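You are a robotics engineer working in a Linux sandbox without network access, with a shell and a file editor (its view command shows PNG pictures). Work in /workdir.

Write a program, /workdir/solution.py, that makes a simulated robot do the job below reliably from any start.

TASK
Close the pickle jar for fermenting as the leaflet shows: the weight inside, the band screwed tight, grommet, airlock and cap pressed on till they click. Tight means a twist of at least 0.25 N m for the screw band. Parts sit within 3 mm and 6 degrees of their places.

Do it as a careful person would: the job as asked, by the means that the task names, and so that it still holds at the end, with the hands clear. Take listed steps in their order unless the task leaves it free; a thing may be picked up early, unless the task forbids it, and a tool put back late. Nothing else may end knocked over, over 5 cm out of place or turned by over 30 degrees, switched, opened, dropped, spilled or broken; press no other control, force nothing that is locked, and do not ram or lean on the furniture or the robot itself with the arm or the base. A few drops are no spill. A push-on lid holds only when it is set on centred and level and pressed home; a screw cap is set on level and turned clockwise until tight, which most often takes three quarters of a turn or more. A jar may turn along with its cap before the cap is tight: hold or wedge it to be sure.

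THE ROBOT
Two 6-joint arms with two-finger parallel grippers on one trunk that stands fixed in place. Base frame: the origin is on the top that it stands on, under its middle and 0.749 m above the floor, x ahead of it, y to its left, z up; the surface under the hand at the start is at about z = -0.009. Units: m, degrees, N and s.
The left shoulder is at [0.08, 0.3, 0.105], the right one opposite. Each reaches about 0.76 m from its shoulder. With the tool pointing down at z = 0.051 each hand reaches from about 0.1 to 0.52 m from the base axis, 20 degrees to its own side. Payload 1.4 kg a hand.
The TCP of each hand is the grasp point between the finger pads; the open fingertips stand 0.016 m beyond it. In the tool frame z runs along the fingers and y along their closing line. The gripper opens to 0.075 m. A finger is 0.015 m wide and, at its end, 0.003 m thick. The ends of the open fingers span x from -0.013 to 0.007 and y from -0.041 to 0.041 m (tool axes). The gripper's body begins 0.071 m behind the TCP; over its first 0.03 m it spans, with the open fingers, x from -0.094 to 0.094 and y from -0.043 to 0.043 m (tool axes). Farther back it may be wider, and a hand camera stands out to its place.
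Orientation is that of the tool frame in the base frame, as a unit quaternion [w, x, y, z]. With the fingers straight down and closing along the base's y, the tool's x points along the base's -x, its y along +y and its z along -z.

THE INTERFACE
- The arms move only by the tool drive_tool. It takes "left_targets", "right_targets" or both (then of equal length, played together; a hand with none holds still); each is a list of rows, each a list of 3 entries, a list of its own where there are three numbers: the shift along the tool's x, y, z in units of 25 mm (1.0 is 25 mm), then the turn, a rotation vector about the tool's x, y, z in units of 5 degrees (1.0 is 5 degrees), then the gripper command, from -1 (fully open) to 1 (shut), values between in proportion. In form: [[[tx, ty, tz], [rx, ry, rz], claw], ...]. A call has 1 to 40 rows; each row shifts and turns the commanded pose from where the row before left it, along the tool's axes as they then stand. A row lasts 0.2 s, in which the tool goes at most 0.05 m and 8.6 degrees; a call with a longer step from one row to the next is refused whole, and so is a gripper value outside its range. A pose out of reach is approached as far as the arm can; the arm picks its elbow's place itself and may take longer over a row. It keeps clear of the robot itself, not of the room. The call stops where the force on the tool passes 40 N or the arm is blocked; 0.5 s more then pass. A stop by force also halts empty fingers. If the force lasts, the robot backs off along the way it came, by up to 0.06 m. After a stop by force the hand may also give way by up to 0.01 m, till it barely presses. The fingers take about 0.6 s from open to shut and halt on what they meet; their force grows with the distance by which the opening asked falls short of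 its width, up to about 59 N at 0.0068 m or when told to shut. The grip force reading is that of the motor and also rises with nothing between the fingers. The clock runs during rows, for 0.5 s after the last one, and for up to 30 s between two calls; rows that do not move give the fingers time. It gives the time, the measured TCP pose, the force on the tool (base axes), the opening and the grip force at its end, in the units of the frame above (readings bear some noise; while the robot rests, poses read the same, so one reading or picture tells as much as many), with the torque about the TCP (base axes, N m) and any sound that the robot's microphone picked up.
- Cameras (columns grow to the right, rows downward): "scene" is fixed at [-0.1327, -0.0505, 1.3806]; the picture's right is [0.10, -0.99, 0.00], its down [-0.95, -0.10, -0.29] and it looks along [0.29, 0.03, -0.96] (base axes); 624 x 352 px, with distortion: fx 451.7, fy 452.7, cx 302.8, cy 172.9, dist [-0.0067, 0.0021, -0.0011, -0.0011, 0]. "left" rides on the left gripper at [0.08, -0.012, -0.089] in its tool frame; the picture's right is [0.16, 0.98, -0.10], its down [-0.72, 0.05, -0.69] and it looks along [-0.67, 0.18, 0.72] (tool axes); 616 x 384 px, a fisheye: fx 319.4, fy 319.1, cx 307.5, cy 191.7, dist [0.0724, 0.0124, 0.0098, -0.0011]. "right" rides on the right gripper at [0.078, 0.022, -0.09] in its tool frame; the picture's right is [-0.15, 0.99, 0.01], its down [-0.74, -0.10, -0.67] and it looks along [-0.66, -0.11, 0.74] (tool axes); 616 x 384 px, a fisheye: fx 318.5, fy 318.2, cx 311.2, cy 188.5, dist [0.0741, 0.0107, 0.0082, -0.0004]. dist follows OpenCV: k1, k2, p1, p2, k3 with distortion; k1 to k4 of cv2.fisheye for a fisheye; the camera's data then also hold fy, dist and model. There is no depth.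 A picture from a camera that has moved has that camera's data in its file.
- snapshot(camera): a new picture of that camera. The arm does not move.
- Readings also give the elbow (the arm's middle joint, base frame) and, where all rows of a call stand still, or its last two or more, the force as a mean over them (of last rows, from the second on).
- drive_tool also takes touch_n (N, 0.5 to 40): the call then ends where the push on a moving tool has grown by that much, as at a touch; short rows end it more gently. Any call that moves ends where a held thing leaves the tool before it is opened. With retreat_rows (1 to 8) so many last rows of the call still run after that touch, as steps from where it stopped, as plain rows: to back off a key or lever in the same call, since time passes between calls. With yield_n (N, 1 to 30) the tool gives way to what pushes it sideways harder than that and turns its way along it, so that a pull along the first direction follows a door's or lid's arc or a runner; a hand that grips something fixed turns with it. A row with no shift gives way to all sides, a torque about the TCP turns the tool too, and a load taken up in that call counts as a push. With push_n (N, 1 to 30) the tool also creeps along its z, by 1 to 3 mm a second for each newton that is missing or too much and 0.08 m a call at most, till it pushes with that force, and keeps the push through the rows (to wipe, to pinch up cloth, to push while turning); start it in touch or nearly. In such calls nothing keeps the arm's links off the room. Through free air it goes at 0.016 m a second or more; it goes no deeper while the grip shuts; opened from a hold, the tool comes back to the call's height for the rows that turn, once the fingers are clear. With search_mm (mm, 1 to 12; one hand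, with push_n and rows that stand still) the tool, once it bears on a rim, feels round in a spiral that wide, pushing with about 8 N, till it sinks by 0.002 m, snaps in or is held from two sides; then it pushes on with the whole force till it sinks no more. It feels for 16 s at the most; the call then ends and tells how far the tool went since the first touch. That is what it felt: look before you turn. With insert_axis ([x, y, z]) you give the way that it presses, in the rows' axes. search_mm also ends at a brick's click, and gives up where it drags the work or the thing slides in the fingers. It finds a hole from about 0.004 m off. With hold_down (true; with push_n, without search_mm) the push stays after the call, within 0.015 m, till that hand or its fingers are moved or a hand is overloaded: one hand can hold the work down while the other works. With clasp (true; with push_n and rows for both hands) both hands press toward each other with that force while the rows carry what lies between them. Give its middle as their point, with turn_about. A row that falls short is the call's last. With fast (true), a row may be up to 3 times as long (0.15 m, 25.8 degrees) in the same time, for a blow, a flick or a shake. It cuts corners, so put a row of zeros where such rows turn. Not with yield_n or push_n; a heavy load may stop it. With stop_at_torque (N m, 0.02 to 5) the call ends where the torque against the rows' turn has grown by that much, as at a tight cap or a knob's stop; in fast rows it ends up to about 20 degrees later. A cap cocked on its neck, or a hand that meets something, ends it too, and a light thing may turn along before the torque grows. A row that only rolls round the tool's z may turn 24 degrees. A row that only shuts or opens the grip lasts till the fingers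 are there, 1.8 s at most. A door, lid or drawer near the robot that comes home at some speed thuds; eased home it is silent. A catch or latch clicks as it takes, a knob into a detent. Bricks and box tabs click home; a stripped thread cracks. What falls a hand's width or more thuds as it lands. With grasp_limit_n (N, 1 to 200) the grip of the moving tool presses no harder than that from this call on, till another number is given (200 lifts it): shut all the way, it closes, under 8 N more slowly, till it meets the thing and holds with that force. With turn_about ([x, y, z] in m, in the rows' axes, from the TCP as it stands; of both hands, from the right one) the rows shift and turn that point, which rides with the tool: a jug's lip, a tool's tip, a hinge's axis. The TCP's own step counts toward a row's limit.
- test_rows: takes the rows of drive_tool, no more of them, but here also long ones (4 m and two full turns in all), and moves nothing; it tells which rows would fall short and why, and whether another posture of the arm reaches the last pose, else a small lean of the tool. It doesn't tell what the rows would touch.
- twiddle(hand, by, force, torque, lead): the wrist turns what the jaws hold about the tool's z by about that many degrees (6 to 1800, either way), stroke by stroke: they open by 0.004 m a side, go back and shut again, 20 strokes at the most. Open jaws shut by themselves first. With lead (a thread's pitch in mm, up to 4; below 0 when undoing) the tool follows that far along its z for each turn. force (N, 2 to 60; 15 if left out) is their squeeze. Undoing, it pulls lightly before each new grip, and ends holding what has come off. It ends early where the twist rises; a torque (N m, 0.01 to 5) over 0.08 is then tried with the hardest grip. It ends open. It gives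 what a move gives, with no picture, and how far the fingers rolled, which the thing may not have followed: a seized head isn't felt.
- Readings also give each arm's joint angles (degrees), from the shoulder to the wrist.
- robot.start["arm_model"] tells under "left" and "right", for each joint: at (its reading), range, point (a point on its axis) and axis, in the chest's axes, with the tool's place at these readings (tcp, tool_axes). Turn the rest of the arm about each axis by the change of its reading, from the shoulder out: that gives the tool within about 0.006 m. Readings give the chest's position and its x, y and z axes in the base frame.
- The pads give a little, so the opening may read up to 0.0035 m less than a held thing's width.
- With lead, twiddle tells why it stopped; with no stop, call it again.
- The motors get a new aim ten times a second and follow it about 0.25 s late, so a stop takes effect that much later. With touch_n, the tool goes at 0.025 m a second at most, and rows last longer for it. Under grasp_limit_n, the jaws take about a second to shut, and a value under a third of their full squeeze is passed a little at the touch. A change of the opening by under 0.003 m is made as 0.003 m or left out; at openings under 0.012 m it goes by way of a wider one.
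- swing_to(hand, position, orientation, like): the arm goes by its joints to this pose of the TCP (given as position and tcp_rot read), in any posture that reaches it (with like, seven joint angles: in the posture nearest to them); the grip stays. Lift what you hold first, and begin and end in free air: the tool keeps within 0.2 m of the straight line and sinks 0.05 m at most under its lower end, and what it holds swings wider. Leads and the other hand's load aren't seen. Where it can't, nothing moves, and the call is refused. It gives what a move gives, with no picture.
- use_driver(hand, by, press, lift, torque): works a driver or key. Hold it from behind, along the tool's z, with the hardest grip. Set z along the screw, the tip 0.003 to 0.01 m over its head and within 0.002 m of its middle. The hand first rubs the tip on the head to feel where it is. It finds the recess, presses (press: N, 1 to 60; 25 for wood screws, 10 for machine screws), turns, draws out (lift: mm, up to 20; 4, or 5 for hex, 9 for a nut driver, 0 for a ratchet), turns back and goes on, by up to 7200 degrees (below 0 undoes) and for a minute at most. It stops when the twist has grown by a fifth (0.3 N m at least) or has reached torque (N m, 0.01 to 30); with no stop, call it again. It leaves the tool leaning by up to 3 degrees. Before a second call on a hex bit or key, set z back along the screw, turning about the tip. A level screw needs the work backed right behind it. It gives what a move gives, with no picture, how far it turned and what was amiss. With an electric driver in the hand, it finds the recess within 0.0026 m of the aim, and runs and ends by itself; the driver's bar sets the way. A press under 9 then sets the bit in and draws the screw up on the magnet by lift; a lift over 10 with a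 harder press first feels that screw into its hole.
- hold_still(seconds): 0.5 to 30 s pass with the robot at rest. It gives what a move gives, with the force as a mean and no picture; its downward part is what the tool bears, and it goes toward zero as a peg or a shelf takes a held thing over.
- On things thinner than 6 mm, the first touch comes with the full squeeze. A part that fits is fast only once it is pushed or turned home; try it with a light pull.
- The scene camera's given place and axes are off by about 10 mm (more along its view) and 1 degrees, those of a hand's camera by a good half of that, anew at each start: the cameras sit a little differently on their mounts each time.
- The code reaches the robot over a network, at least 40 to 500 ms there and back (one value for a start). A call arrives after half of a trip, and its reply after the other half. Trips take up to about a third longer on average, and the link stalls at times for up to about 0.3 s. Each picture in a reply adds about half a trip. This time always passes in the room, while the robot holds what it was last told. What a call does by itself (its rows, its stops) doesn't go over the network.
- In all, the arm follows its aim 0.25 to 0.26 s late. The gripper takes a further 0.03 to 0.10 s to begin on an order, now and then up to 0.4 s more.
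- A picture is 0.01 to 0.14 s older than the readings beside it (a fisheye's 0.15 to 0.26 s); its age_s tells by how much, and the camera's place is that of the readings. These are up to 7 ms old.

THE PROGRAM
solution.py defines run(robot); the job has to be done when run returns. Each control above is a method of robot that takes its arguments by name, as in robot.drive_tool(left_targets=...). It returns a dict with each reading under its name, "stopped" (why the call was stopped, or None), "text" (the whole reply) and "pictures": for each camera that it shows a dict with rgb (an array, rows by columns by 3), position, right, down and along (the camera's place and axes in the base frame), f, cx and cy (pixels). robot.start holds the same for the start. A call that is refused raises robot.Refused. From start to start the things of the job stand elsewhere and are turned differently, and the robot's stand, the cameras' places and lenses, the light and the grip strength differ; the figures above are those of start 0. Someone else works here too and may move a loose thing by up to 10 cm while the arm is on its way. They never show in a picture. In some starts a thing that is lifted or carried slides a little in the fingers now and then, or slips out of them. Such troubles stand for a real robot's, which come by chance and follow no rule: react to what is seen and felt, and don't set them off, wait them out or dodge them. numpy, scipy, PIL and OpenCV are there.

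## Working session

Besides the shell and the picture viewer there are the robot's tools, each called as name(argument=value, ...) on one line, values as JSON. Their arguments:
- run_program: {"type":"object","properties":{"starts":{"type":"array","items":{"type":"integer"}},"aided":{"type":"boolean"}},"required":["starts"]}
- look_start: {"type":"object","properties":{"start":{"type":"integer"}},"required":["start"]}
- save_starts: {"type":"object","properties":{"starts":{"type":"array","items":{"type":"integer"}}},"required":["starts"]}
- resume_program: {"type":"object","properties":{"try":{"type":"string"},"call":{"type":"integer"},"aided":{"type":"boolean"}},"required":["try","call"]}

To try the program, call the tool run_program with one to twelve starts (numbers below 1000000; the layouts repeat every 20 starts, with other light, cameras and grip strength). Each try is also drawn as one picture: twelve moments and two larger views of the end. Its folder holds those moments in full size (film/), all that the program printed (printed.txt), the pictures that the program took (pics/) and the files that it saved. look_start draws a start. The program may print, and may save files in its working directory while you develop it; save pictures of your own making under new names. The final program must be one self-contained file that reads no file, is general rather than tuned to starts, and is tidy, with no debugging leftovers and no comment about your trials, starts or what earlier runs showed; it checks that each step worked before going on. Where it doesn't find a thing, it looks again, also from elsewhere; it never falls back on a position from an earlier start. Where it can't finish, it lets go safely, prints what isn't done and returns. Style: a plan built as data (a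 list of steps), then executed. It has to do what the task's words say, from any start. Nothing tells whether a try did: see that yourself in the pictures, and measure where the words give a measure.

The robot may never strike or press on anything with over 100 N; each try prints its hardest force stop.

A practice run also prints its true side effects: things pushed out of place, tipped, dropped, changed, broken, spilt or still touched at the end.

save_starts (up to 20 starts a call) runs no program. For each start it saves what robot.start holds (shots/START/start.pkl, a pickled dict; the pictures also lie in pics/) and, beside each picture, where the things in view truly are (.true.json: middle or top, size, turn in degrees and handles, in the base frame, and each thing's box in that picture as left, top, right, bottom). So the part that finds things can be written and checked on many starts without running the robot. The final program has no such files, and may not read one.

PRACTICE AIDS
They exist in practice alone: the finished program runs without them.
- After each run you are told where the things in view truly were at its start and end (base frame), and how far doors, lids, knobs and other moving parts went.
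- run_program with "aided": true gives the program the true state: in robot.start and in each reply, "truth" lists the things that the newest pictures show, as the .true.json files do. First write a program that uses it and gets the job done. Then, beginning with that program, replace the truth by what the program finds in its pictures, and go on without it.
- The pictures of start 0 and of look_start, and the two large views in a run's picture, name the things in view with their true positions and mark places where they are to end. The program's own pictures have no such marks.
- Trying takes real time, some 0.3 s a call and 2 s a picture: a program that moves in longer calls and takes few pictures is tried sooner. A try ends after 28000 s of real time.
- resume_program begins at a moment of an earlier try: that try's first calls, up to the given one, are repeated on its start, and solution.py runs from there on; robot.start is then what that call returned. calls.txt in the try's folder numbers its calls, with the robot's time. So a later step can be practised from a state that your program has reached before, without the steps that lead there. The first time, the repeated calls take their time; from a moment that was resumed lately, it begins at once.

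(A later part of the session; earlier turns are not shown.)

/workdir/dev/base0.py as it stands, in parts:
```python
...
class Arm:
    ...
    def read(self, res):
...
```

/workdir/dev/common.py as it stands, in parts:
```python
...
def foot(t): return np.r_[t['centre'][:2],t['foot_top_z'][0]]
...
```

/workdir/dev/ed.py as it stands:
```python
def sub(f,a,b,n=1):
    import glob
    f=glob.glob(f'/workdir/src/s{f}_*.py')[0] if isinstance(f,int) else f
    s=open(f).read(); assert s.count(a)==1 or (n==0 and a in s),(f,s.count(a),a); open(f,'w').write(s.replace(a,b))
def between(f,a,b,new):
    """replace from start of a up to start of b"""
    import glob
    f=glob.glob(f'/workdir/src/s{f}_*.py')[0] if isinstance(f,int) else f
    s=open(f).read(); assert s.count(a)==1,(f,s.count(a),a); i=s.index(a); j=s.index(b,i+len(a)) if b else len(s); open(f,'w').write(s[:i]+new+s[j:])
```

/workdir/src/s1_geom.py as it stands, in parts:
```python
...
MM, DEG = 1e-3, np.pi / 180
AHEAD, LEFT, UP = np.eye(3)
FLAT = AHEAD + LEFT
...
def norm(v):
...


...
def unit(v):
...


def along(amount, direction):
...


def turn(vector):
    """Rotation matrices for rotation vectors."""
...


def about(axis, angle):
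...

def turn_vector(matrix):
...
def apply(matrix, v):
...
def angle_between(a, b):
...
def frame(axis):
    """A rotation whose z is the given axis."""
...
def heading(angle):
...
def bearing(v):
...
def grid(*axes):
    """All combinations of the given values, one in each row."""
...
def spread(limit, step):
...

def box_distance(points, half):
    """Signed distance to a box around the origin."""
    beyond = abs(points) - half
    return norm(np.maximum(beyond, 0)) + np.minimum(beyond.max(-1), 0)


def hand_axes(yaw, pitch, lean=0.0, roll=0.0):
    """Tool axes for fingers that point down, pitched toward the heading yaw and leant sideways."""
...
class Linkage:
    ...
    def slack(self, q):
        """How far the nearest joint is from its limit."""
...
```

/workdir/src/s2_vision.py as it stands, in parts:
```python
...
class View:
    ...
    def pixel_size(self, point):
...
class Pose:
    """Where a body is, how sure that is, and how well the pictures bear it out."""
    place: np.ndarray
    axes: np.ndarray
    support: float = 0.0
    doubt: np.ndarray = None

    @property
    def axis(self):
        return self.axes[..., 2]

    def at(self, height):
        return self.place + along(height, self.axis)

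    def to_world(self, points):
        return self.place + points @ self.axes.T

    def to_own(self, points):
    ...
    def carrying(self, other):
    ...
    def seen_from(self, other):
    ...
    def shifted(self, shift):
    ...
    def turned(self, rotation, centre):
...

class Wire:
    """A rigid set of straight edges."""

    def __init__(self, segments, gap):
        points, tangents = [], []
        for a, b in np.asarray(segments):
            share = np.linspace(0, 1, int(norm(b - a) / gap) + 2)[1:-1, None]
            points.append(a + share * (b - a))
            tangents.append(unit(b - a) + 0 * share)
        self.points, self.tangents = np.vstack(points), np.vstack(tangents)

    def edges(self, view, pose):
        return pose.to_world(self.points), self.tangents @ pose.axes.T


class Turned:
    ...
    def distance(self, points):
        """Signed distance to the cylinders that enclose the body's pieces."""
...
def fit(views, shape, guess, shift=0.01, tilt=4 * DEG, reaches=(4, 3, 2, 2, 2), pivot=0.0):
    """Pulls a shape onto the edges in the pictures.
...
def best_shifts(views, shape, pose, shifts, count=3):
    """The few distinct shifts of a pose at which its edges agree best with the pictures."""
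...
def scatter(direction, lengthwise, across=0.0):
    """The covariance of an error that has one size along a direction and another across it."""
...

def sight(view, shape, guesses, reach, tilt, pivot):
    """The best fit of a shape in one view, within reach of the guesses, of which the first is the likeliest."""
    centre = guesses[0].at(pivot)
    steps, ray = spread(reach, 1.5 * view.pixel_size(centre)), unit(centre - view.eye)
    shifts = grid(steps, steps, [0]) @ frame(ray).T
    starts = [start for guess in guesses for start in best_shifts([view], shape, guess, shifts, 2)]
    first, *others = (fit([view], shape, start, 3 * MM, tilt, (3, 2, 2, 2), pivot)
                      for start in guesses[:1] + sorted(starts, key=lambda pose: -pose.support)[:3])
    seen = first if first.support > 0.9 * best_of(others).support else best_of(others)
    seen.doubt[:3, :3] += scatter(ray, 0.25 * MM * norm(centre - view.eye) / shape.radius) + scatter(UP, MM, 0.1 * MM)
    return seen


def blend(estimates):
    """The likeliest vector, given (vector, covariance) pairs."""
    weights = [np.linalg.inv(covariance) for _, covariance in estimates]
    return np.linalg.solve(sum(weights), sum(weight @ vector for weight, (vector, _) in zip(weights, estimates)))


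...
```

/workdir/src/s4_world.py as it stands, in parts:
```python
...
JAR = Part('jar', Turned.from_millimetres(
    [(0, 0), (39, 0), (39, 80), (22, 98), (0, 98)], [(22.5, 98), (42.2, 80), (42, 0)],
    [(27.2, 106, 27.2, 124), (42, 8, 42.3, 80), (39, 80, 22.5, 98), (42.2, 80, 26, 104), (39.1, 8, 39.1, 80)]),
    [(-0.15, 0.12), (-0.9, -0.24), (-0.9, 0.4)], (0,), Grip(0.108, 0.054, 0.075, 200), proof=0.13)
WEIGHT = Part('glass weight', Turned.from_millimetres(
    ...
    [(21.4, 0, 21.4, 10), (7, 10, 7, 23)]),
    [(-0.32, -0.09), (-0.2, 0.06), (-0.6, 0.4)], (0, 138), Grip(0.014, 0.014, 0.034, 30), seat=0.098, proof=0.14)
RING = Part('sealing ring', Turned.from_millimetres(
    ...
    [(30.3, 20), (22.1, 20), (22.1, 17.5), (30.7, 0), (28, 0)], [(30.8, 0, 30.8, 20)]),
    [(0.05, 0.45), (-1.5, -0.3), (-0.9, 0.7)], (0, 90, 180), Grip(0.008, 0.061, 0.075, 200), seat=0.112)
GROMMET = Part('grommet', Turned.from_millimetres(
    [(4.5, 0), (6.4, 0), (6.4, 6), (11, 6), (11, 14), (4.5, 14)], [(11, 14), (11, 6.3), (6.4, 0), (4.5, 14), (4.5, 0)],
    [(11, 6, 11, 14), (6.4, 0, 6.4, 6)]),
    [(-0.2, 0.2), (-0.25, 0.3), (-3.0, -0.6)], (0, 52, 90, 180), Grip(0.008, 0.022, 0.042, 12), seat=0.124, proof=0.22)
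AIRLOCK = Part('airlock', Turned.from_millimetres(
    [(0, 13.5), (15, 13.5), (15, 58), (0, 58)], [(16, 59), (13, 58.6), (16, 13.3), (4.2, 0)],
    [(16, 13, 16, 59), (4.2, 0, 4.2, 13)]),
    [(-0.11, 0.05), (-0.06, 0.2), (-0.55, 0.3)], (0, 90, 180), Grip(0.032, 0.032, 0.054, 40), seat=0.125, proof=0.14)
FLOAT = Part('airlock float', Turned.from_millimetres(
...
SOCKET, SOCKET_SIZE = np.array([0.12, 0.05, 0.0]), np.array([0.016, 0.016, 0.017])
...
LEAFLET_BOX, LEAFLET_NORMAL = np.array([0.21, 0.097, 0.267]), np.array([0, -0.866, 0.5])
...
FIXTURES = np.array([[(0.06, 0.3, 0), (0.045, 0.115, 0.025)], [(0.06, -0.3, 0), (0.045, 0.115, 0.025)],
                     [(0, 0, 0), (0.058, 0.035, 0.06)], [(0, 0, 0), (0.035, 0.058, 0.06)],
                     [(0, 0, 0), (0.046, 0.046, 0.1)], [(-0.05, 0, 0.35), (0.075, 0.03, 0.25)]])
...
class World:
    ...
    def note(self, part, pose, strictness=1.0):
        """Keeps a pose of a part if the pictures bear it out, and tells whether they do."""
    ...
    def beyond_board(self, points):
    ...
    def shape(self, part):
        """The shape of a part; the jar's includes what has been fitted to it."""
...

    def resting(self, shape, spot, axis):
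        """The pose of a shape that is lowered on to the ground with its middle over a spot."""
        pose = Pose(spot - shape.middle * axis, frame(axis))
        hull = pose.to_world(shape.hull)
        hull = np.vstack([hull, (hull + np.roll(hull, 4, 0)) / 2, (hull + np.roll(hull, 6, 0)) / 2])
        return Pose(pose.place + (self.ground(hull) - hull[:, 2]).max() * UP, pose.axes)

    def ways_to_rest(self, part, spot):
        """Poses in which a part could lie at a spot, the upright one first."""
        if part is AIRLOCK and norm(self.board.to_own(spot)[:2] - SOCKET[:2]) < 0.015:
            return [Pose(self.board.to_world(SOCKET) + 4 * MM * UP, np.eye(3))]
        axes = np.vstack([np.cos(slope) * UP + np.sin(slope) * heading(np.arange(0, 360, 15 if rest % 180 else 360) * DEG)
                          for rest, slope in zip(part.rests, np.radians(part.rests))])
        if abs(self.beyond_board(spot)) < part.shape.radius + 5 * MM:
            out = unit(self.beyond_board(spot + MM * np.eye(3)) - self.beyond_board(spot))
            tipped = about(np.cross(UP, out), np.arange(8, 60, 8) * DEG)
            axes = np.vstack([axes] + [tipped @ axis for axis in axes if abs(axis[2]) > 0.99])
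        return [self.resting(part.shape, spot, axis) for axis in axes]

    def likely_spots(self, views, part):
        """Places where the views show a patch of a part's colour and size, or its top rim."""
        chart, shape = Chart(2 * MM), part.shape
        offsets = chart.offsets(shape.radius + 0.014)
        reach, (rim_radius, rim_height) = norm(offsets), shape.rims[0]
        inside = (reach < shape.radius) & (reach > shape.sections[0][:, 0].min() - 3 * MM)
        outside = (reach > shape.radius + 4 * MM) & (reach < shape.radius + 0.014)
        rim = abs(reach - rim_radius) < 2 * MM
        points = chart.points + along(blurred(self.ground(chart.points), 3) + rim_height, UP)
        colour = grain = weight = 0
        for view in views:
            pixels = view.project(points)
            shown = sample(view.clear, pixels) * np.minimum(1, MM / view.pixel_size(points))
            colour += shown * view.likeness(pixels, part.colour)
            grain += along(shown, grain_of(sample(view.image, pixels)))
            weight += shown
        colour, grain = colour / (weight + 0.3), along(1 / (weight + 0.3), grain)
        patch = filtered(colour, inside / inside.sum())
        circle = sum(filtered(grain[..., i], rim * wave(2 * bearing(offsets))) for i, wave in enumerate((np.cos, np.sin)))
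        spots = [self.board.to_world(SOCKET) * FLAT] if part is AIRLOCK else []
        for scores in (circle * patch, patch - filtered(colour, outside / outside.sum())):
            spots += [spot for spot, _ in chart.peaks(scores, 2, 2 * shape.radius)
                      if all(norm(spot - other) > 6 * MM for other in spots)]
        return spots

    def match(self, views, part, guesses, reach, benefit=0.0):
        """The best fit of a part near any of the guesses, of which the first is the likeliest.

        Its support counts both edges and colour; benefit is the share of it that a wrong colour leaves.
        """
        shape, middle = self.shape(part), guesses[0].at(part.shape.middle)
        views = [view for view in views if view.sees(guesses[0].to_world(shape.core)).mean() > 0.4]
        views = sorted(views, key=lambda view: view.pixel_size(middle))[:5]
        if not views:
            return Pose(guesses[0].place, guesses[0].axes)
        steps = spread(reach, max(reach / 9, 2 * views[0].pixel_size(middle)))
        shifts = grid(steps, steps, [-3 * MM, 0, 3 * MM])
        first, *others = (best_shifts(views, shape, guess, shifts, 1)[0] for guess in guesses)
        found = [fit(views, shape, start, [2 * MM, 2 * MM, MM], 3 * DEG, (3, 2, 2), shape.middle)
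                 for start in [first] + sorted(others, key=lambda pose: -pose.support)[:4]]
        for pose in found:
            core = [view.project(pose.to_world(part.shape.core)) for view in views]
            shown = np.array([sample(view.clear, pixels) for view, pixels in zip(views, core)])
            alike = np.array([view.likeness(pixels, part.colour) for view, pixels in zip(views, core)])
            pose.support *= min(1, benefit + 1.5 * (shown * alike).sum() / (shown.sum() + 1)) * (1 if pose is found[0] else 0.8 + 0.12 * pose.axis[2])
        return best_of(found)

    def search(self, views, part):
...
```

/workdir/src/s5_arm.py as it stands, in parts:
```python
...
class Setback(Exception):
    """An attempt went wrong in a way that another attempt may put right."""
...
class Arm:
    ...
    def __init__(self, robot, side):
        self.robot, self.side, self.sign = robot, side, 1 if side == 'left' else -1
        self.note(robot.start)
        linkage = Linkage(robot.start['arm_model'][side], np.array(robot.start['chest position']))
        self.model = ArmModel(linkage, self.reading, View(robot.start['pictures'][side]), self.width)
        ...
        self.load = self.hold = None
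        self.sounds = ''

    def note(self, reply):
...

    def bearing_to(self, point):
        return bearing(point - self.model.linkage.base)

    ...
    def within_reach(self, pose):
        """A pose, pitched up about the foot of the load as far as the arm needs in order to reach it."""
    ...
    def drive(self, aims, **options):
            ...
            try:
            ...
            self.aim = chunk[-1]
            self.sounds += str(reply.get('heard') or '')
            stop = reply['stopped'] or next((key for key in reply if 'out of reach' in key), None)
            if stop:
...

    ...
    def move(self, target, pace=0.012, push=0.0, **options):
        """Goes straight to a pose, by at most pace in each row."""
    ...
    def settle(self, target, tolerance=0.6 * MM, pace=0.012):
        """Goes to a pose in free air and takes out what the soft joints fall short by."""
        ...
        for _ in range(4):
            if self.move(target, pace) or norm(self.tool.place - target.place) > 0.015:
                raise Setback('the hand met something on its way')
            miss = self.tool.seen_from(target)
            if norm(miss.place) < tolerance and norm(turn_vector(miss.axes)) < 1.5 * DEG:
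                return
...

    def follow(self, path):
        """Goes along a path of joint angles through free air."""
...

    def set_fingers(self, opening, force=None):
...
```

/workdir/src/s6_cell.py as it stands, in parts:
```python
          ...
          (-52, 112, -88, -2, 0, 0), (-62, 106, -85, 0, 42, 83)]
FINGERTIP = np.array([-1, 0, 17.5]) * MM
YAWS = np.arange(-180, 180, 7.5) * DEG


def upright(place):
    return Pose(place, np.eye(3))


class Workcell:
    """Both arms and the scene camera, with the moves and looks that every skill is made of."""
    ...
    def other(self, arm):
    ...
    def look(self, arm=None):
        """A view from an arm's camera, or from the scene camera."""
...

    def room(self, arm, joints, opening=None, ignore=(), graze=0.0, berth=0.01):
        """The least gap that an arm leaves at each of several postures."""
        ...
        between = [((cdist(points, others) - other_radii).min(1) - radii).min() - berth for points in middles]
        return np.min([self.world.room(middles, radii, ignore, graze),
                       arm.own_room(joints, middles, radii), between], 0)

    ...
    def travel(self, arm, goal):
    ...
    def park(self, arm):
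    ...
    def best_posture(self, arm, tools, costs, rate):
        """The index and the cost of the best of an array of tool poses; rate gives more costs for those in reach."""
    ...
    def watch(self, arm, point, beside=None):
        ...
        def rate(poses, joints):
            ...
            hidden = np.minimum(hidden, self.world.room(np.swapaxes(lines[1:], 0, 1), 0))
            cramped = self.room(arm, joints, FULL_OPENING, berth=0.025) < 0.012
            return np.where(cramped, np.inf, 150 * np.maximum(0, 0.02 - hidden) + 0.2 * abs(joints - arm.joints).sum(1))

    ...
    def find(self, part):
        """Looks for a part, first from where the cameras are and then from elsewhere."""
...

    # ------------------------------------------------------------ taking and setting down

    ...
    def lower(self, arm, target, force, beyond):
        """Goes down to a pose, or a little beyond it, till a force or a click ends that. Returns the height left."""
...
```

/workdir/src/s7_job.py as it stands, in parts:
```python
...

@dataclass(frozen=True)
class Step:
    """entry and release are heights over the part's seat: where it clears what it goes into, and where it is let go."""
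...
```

```bash
cd /workdir && cp -r src src_016 && cd dev && python - <<'E'
from ed import *
# ---- vision
between(2,'def sight(view','def blend(','''def depth_doubt(view, shape, point):
    """The covariance of a place that is judged by how large a shape looks in one view."""
    return scatter(unit(point - view.eye), 0.25 * MM * norm(point - view.eye) / shape.radius) + scatter(UP, MM, 0.1 * MM)


def sight(view, shape, guesses, reach, tilt, pivot):
    """The best fit of a shape in one view, within reach of the guesses, of which the first is the likeliest."""
    centre = guesses[0].at(pivot)
    steps = spread(reach, 1.5 * view.pixel_size(centre))
    shifts = grid(steps, steps, [0]) @ frame(unit(centre - view.eye)).T
    starts = [start for guess in guesses for start in best_shifts([view], shape, guess, shifts, 2)]
    first, *others = (fit([view], shape, start, 3 * MM, tilt, (3, 2, 2, 2), pivot)
                      for start in guesses[:1] + sorted(starts, key=lambda pose: -pose.support)[:3])
    seen = max([first] + others, key=lambda pose: pose.support * (1 if pose is first else 0.9)
               - min(0.06, angle_between(pose.axis, guesses[0].axis)))
    seen.doubt[:3, :3] += depth_doubt(view, shape, centre)
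    return seen


''')
# ---- world
between(4,'@dataclass(frozen=True)\nclass Grip','    @property\n    def play','''# In the tool's axes: the middle of the fingers' ends, and their lowest corner when the hand is pitched.
PINCH, FINGERTIP = np.array([(0, 0, 11), (6, 0, 17)]) * MM
PINCH_HEIGHT = 7.5 * MM


@dataclass(frozen=True)
class Grip:
    """How a part is held. tip is the fingertips' height over its foot, offset their distance from its axis."""
    tip: float
    width: float
    opening: float
    force: float
    offset: float = 0.0

    @property
    def height(self):
        return self.tip + PINCH_HEIGHT

''')
sub(4,'Grip(0.108, 0.054','Grip(0.106, 0.054'); sub(4,'Grip(0.014, 0.014','Grip(0.013, 0.014'); sub(4,'Grip(0.008, 0.061','Grip(0.007, 0.061')
sub(4,'Grip(0.008, 0.022','Grip(0.0085, 0.022'); sub(4,'Grip(0.032, 0.032','Grip(0.028, 0.032')
sub(4,'''    [(4.5, 0), (6.4, 0), (6.4, 6), (11, 6), (11, 14), (4.5, 14)], [(11, 14), (11, 6.3), (6.4, 0), (4.5, 14), (4.5, 0)],
    [(11, 6, 11, 14), (6.4, 0, 6.4, 6)]),''','''    [(4.5, 0), (6.1, 0), (6.1, 6), (10.6, 6), (10.6, 14), (4.5, 14)],
    [(10.6, 14), (10.6, 6.3), (6.1, 0), (4.5, 14), (4.5, 0)], [(10.6, 6, 10.6, 14), (6.1, 0, 6.1, 6)]),''')
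between(4,'    def room(self','    def resting(','''    def on_jar(self, point):
        if JAR not in self.poses:
            return False
        offset = point - self.poses[JAR].place
        return norm(offset * FLAT) < 0.035 and offset[2] > 0.08

    def room(self, points, radii, ignore=(), low=False):
        """The least gap between sets of spheres and the things on the table. If low, they may skim the ground."""
        on_board, on_leaflet = self.board.to_own(points), self.leaflet.to_own(points)
        over_board, over_table = on_board[..., 2] - radii, points[..., 2] - self.table - radii
        if low:
            over_board, over_table = 3 * (over_board + 2 * MM), 3 * (over_table + 2 * MM)
        ground = np.minimum(over_table, np.maximum(over_board, self.beyond_board(points) - radii - 2 * MM))
        leaflet = np.maximum(box_distance(on_leaflet - LEAFLET_BOX * LEFT, LEAFLET_BOX), on_leaflet @ LEAFLET_NORMAL)
        gaps = [leaflet - 8 * MM, box_distance(on_board - SOCKET, SOCKET_SIZE)]
        gaps += [box_distance(points - middle, half) for middle, half in FIXTURES]
        gaps += [self.shape(part).distance(pose.to_own(points)) for part, pose in self.poses.items()
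                 if part not in ignore]
        return np.minimum(np.min(gaps, 0) - radii, ground).min(-1)

''')
between(4,'    def ways_to_rest(','    def likely_spots(','''    def ways_to_rest(self, part, spot):
        """Poses in which a part could lie with its middle near a spot, the upright one first."""
        if part is AIRLOCK and norm(self.board.to_own(spot)[:2] - SOCKET[:2]) < 0.015:
            return [upright(self.board.to_world(SOCKET) + 4 * MM * UP)]
        if part is not JAR and self.on_jar(spot):
            return [Pose(spot - part.shape.middle * axis, frame(axis)) for axis in inclined((0, 8, 17, 30), 30)]
        axes = inclined(part.rests, 15)
        if abs(self.beyond_board(spot)) < part.shape.radius + 5 * MM:
            out = unit(self.beyond_board(spot + MM * np.eye(3)) - self.beyond_board(spot))
            tipped = about(np.cross(UP, out), np.arange(8, 60, 8) * DEG)
            axes = np.vstack([axes] + [tipped @ axis for axis in axes if abs(axis[2]) > 0.99])
        return [self.resting(part.shape, spot, axis) for axis in axes]

''')
sub(4,'''            pose.support *= min(1, benefit + 1.5 * (shown * alike).sum() / (shown.sum() + 1)) * (1 if pose is found[0] else 0.8 + 0.12 * pose.axis[2])
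''','''            pose.support *= min(1, benefit + 1.5 * (shown * alike).sum() / (shown.sum() + 1))
            pose.support *= 1 if pose is found[0] else 0.8 + 0.12 * pose.axis[2]
''')
sub(1,'def box_distance(','''def inclined(slopes, step):
    """Directions that are so many degrees off the vertical, toward headings that are step degrees apart."""
    return np.vstack([np.cos(slope * DEG) * UP + np.sin(slope * DEG) * heading(np.arange(0, 360, step) * DEG)
                      if slope % 180 else np.cos(slope * DEG) * UP for slope in slopes])


def box_distance(''')
sub(2,'class Wire:','''def upright(place):
    return Pose(place, np.eye(3))


class Wire:''')
# ---- arm
sub(5,'''            if self.move(target, pace) or norm(self.tool.place - target.place) > 0.015:
                raise Setback('the hand met something on its way')
            miss = self.tool.seen_from(target)
''','''            stop = self.move(target, pace)
            miss = self.tool.seen_from(target)
            if stop or norm(miss.place) > (0.003 if norm(self.force) > 13 else 0.018):
                raise Setback('the hand met something on its way')
''')
sub(5,'''    def follow(self, path):''','''    def lower(self, target, force, beyond):
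        """Goes down to a pose, or a little beyond it, till a force or a click ends that. Returns the height left."""
        height, push, friction, self.clicked = self.height_over(target), 0.0, None, False
        while push < force and not self.clicked and self.height_over(target) > -beyond:
            height -= 2 * MM if friction is None or height < 0.012 or push > 3 else 4 * MM
            aim = target.shifted(height * UP)
            if self.move(aim, push=push) or height < -0.05:
                break
            friction = min(self.force[2], 4.0) if friction is None else friction
            push = max(0.0, self.force[2] - friction)
            if push < 3:
                centred = self.tool.shifted((aim.place - self.tool.place) * FLAT)
                self.trim += 0.6 * (self.model.joints(centred) - self.joints)
        return self.height_over(target)

    def ease_off(self, target):
        """Rises over a pose till the hand no longer pushes down, and returns where it then is."""
        for _ in range(5):
            rest = target.shifted(self.height_over(target) * UP)
            self.move(rest)
            if self.force[2] < 4:
                break
        return rest

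    def follow(self, path):''')
sub(5,'''    def bearing_to(self''','''    def height_over(self, target):
        return (self.tool.place - target.place)[2]

    def bearing_to(self''')
sub(5,"        self.sounds = ''\n","        self.clicked = False\n")
sub(5,"            self.sounds += str(reply.get('heard') or '')\n","""            heard = str(reply.get('heard'))
            self.clicked = (self.clicked or 'snap' in heard) and 'pop' not in heard
""")
# ---- cell
sub(6,"FINGERTIP = np.array([-1, 0, 17.5]) * MM\n","")
sub(6,'''YAWS = np.arange(-180, 180, 7.5) * DEG


def upright(place):
    return Pose(place, np.eye(3))
''','''YAWS = np.arange(-180, 180, 7.5) * DEG
''')
sub(6,"ignore=(), graze=0.0, berth=0.01):","ignore=(), low=False, berth=0.018):"); sub(6,"radii, ignore, graze)","radii, ignore, low)")
sub(6,"berth=0.025","berth=0.022")
s=open('../src/s6_cell.py').read(); s=s[:s.index("    # ------------------------------------------------------------ taking")].rstrip()+'\n'
open('../src/s6_cell.py','w').write(s)
import os; os.rename('../src/s7_job.py','../src/s8_job.py')
open('../src/s7_hands.py','w').write('''

# ---------------------------------------------------------------- taking and setting down

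class Handler(Workcell):
    """Picks parts up however they lie, and sets them down."""

    def __init__(self, robot):
        super().__init__(robot)
        self.failed_grips = []

    def pitch_costs(self, arm, part, foot):
        """Pitches of the hand from a part's axis, and their costs, if its foot has to be held at a given place."""
        if foot is None:
            pitches = np.arange(-45, 170, 5) * DEG
            return pitches, 5 * abs(pitches - 10 * DEG)
        pitches = np.arange(10, 68 if part is AIRLOCK else 40, 2) * DEG
        axes = hand_axes(arm.bearing_to(foot), pitches)
        pitches = pitches[arm.slack(Pose(foot + part.grip.height * UP - apply(axes, PINCH), axes)) > 6 * DEG]
        return pitches, 8 * pitches

    def choose_grip(self, arm, part, foot, near=0.0):
        """The cost of the best grip on a part, and its tool pose. near is the cost of moving the joints."""
        pose, grip = self.world.poses[part], part.grip
        pitches, costs = self.pitch_costs(arm, part, foot)
        if not len(pitches):
            return np.inf, None
        axes = frame(pose.axis) @ hand_axes(*grid(YAWS, pitches).T)
        pinch = pose.at(grip.height)
        pinch[2] = max(pinch[2], pose.to_world(part.shape.hull)[:, 2].min() + 2 * MM + PINCH_HEIGHT)
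        tools = Pose(pinch - apply(axes, PINCH + arm.sign * grip.offset * LEFT), axes)
        costs = np.where(tools.axis[:, 2] < -0.6, np.tile(costs, len(YAWS)), np.inf)
        for failed in self.failed_grips:
            costs += 2 * (norm(tools.place - failed.place) < 0.03) * (abs(axes[..., 1] @ failed.axes[:, 1]) > 0.92)
        ignore = [part, JAR] if self.world.on_jar(pinch) else [part]

        def rate(poses, joints):
            backed = arm.model.joints(poses.shifted(-0.025 * poses.axis))
            room = np.minimum(*(self.room(arm, each, grip.opening, ignore, low=True, berth=-1)
                                for each in (joints, backed)))
            strain = 300 * np.maximum(0, 0.012 - room) + near * abs(joints - arm.joints).sum(1)
            return np.where(room < 1.5 * MM, np.inf, strain)

        index, cost = self.best_posture(arm, tools, costs, rate)
        return cost + 4 * abs(norm((pose.place - arm.model.linkage.base) * FLAT) - 0.3), tools[index]

    def examine(self, arm, part):
        """Looks at a part from close by and notes how it lies. Tells whether it stands level on the ground."""
        world, view = self.world, self.look(arm)
        known = world.poses.pop(part)
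        guesses = world.ways_to_rest(part, known.at(part.shape.middle)) + [known]
        pose = world.match([view], part, guesses, 0.014, 0.7)
        if not world.note(part, pose):
            raise Setback(f'the {part.name} is not where it was')
        middle = pose.at(part.shape.middle)
        level = world.ways_to_rest(part, middle * FLAT)[0]
        if angle_between(pose.axis, UP) > 5 * DEG or abs(level.place - pose.place)[2] > 6 * MM:
            return False
        world.poses[part] = Pose(middle - part.shape.middle * UP, np.eye(3), doubt=depth_doubt(view, part.shape, middle))
        self.weigh_height(part, level.place[2], 1.5 * MM)
        return True

    def weigh_height(self, part, height, doubt):
        """Corrects where a picture showed a part to be by what else is known of the height of its foot."""
        pose = self.world.poses[part]
        pose.place = blend([(pose.place, pose.doubt), (pose.place * FLAT + height * UP, scatter(UP, doubt, 0.1))])

    def take(self, part, foot=None):
        """Picks a part up so that its foot can be held at a given place. Returns the arm, or None if neither can."""
        world, grip = self.world, part.grip
        offers = {arm: self.choose_grip(arm, part, foot) for arm in self.arms}
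        arm = min(offers, key=lambda each: offers[each][0])
        cost, tool = offers[arm]
        for _ in range(3):
            if not np.isfinite(cost):
                return None
            self.park(self.other(arm))
            arm.opening = grip.opening
            self.failed_grips.append(tool)
            self.travel(arm, arm.model.joints(arm.within_reach(tool.shifted(-0.045 * tool.axis))))
            self.failed_grips.pop()
            level = self.examine(arm, part)
            planned, (cost, tool) = tool, self.choose_grip(arm, part, foot, near=2)
            if np.isfinite(cost) and norm(turn_vector(tool.seen_from(planned).axes)) < 20 * DEG:
                break
        else:
            raise Setback(f'the pictures do not agree on how the {part.name} lies')
        self.failed_grips.append(tool)
        arm.settle(tool.shifted(-0.008 * tool.axis), 1.5 * MM)
        if level and grip.tip < 0.01:
            tool = self.feel_ground(arm, part, tool)
        arm.settle(tool, MM, pace=4 * MM)
        hold = world.poses.pop(part).seen_from(arm.tool)
        hold = Pose(hold.place, frame(hold.axis))
        arm.set_fingers(0.0, grip.force)
        if not 0.5 * grip.width < arm.width < grip.width + 0.01:
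            raise Setback(f'the fingers did not close on the {part.name}')
        arm.load, arm.hold = part, hold.shifted((arm.sign * grip.offset - hold.at(grip.tip)[1]) * LEFT)
        arm.move(tool.shifted(0.014 * UP), pace=5 * MM)
        if part is not JAR:
            arm.move(tool.shifted(0.03 * UP))
        self.failed_grips.pop()
        self.check_hold(arm, self.look(arm), lengthwise=0.5 * MM, across=3 * MM)
        return arm

    def feel_ground(self, arm, part, tool):
        """Touches the ground beside a part with the open fingers, and corrects the part's place and the grip by that."""
        pose = self.world.poses[part]
        error, before = arm.lower(tool.shifted(-part.grip.tip * UP), 4, 5 * MM), pose.place
        if error > 5 * MM:
            raise Setback(f'the fingers did not come down beside the {part.name}')
        if error > -5 * MM:
            self.weigh_height(part, before[2] + error, 0.2 * MM)
        return tool.shifted(pose.place - before)

    def check_hold(self, arm, view, lengthwise=1.5 * MM, across=0.6 * MM):
        """Sees how the part sits between the fingers, given how far it may have slid along and across its axis."""
        part, tool, held = arm.load, arm.tool, arm.held
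        swings = turn(grid(spread(12, 12) if part.grip.offset else [0], spread(16, 4), [0]) * DEG)
        guesses = [held] + [tool.carrying(arm.hold.turned(each, PINCH)) for each in swings]
        tip = part.grip.tip
        seen = sight(view, part.shape, guesses, 6 * MM, part.grip.play, tip)
        if seen.support > part.proof:
            place = blend([(seen.at(tip), seen.doubt[:3, :3]), (held.at(tip), scatter(held.axis, lengthwise, across))])
            arm.hold = seen.shifted(place - seen.at(tip)).seen_from(tool)

    def let_go(self, arm, target):
        """Eases off any push, opens the fingers and lifts the hand. Notes where the part was left."""
        part, rest = arm.load, arm.ease_off(target)
        self.world.poses[part], arm.load = arm.held, None
        arm.set_fingers(part.grip.width + 0.009)
        arm.move(rest.shifted(0.016 * UP), pace=6 * MM)
        arm.move(rest.shifted(0.016 * UP - 0.03 * rest.axis))

    def holding_at(self, arm, pose):
        """The tool pose, facing away from the arm's base, that holds its load at a pose."""
        tool = Pose(pose.place, frame(pose.axis)).carrying(upright(np.zeros(3)).seen_from(arm.hold))
        yaw = arm.bearing_to(pose.place) + np.pi / 2 - bearing(tool.axes[:, 1])
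        return tool.turned(about(pose.axis, yaw), pose.place)

    def spot_costs(self, part, spots, arms):
        """How bad places are for standing a part: crowded, on the board's edge or out of the arms' best reach."""
        world = self.world
        spots = spots * FLAT + along(world.ground(spots), UP)
        room = world.room(spots[:, None] + along([0.04, 0.11], UP), np.array([0, 0.04]), [part], low=True)
        reach = np.max([abs(norm(spots - arm.model.linkage.base) - 0.31) for arm in arms], 0)
        return (reach + 0.8 * np.maximum(0, part.shape.radius + 0.065 - room) + (room < part.shape.radius + 0.022)
                + (abs(world.beyond_board(spots)) < part.shape.radius + 8 * MM))

    def free_spot(self, part, arms):
        spots = grid(np.arange(0.15, 0.45, 0.01), spread(0.3, 0.01), [0])
        spot = spots[self.spot_costs(part, spots, arms).argmin()]
        return spot + self.world.ground(spot) * UP

    def set_down(self, arm):
        """Stands the held part on a free spot, as nearly upright as the hand can hold it; the airlock is laid down."""
        part, offers = arm.load, []
        spot = self.free_spot(part, self.arms if part is JAR else [arm])
        level = self.holding_at(arm, upright(spot))
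        for tipping in about(heading(arm.bearing_to(spot) + np.pi / 2), np.arange(-90, 180, 3) * DEG):
            rest = self.world.resting(part.shape, spot, tipping @ UP)
            target = level.turned(tipping, spot).shifted(rest.place - spot)
            joints = arm.model.joints(target)[None]
            if arm.slack(target) > 3 * DEG and self.room(arm, joints, arm.width, low=True, berth=-1) > 2 * MM:
                offers.append((abs(angle_between(rest.axis, UP) - (part is AIRLOCK) * np.pi / 2), target))
        if not offers:
            raise Setback(f'there is no way to set the {part.name} down')
        target = min(offers, key=lambda offer: offer[0])[1]
        self.travel(arm, arm.model.joints(arm.within_reach(target.shifted(0.014 * UP))))
        arm.settle(target.shifted(8 * MM * UP), 2 * MM)
        arm.lower(target, 10 if part is JAR else 3, 6 * MM)
        self.let_go(arm, target)

    def rearrange(self, part):
        """Moves a part that cannot be gripped well as it lies, or else a neighbour that is in the way."""
        poses = self.world.poses
        gaps = {each: norm((pose.place - poses[part].place) * FLAT) - each.shape.height for each, pose in poses.items()
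                if each not in (part, AIRLOCK)}
        for each in [part] + sorted(gaps, key=gaps.get)[:2]:
            arm = self.take(each)
            if arm:
                return self.set_down(arm)
        del poses[part]
        raise Setback(f'there is no way to grip the {part.name}')

    def fetch(self, part, foot):
        """Gets a part into a hand, in a grip in which its foot can be brought to a place. Returns the arm."""
        for arm in self.arms:
            if arm.load is part and arm.slack(self.holding_at(arm, upright(foot))) > 2 * DEG:
                return arm
            if arm.load:
                self.set_down(arm)
        if part not in self.world.poses:
            self.find(part)
        for _ in range(3):
            arm = self.take(part, foot)
            if arm:
                return arm
            self.rearrange(part)
        raise Setback(f'there is no good grip on the {part.name}')
''')
E
```

```text
(no output)
```

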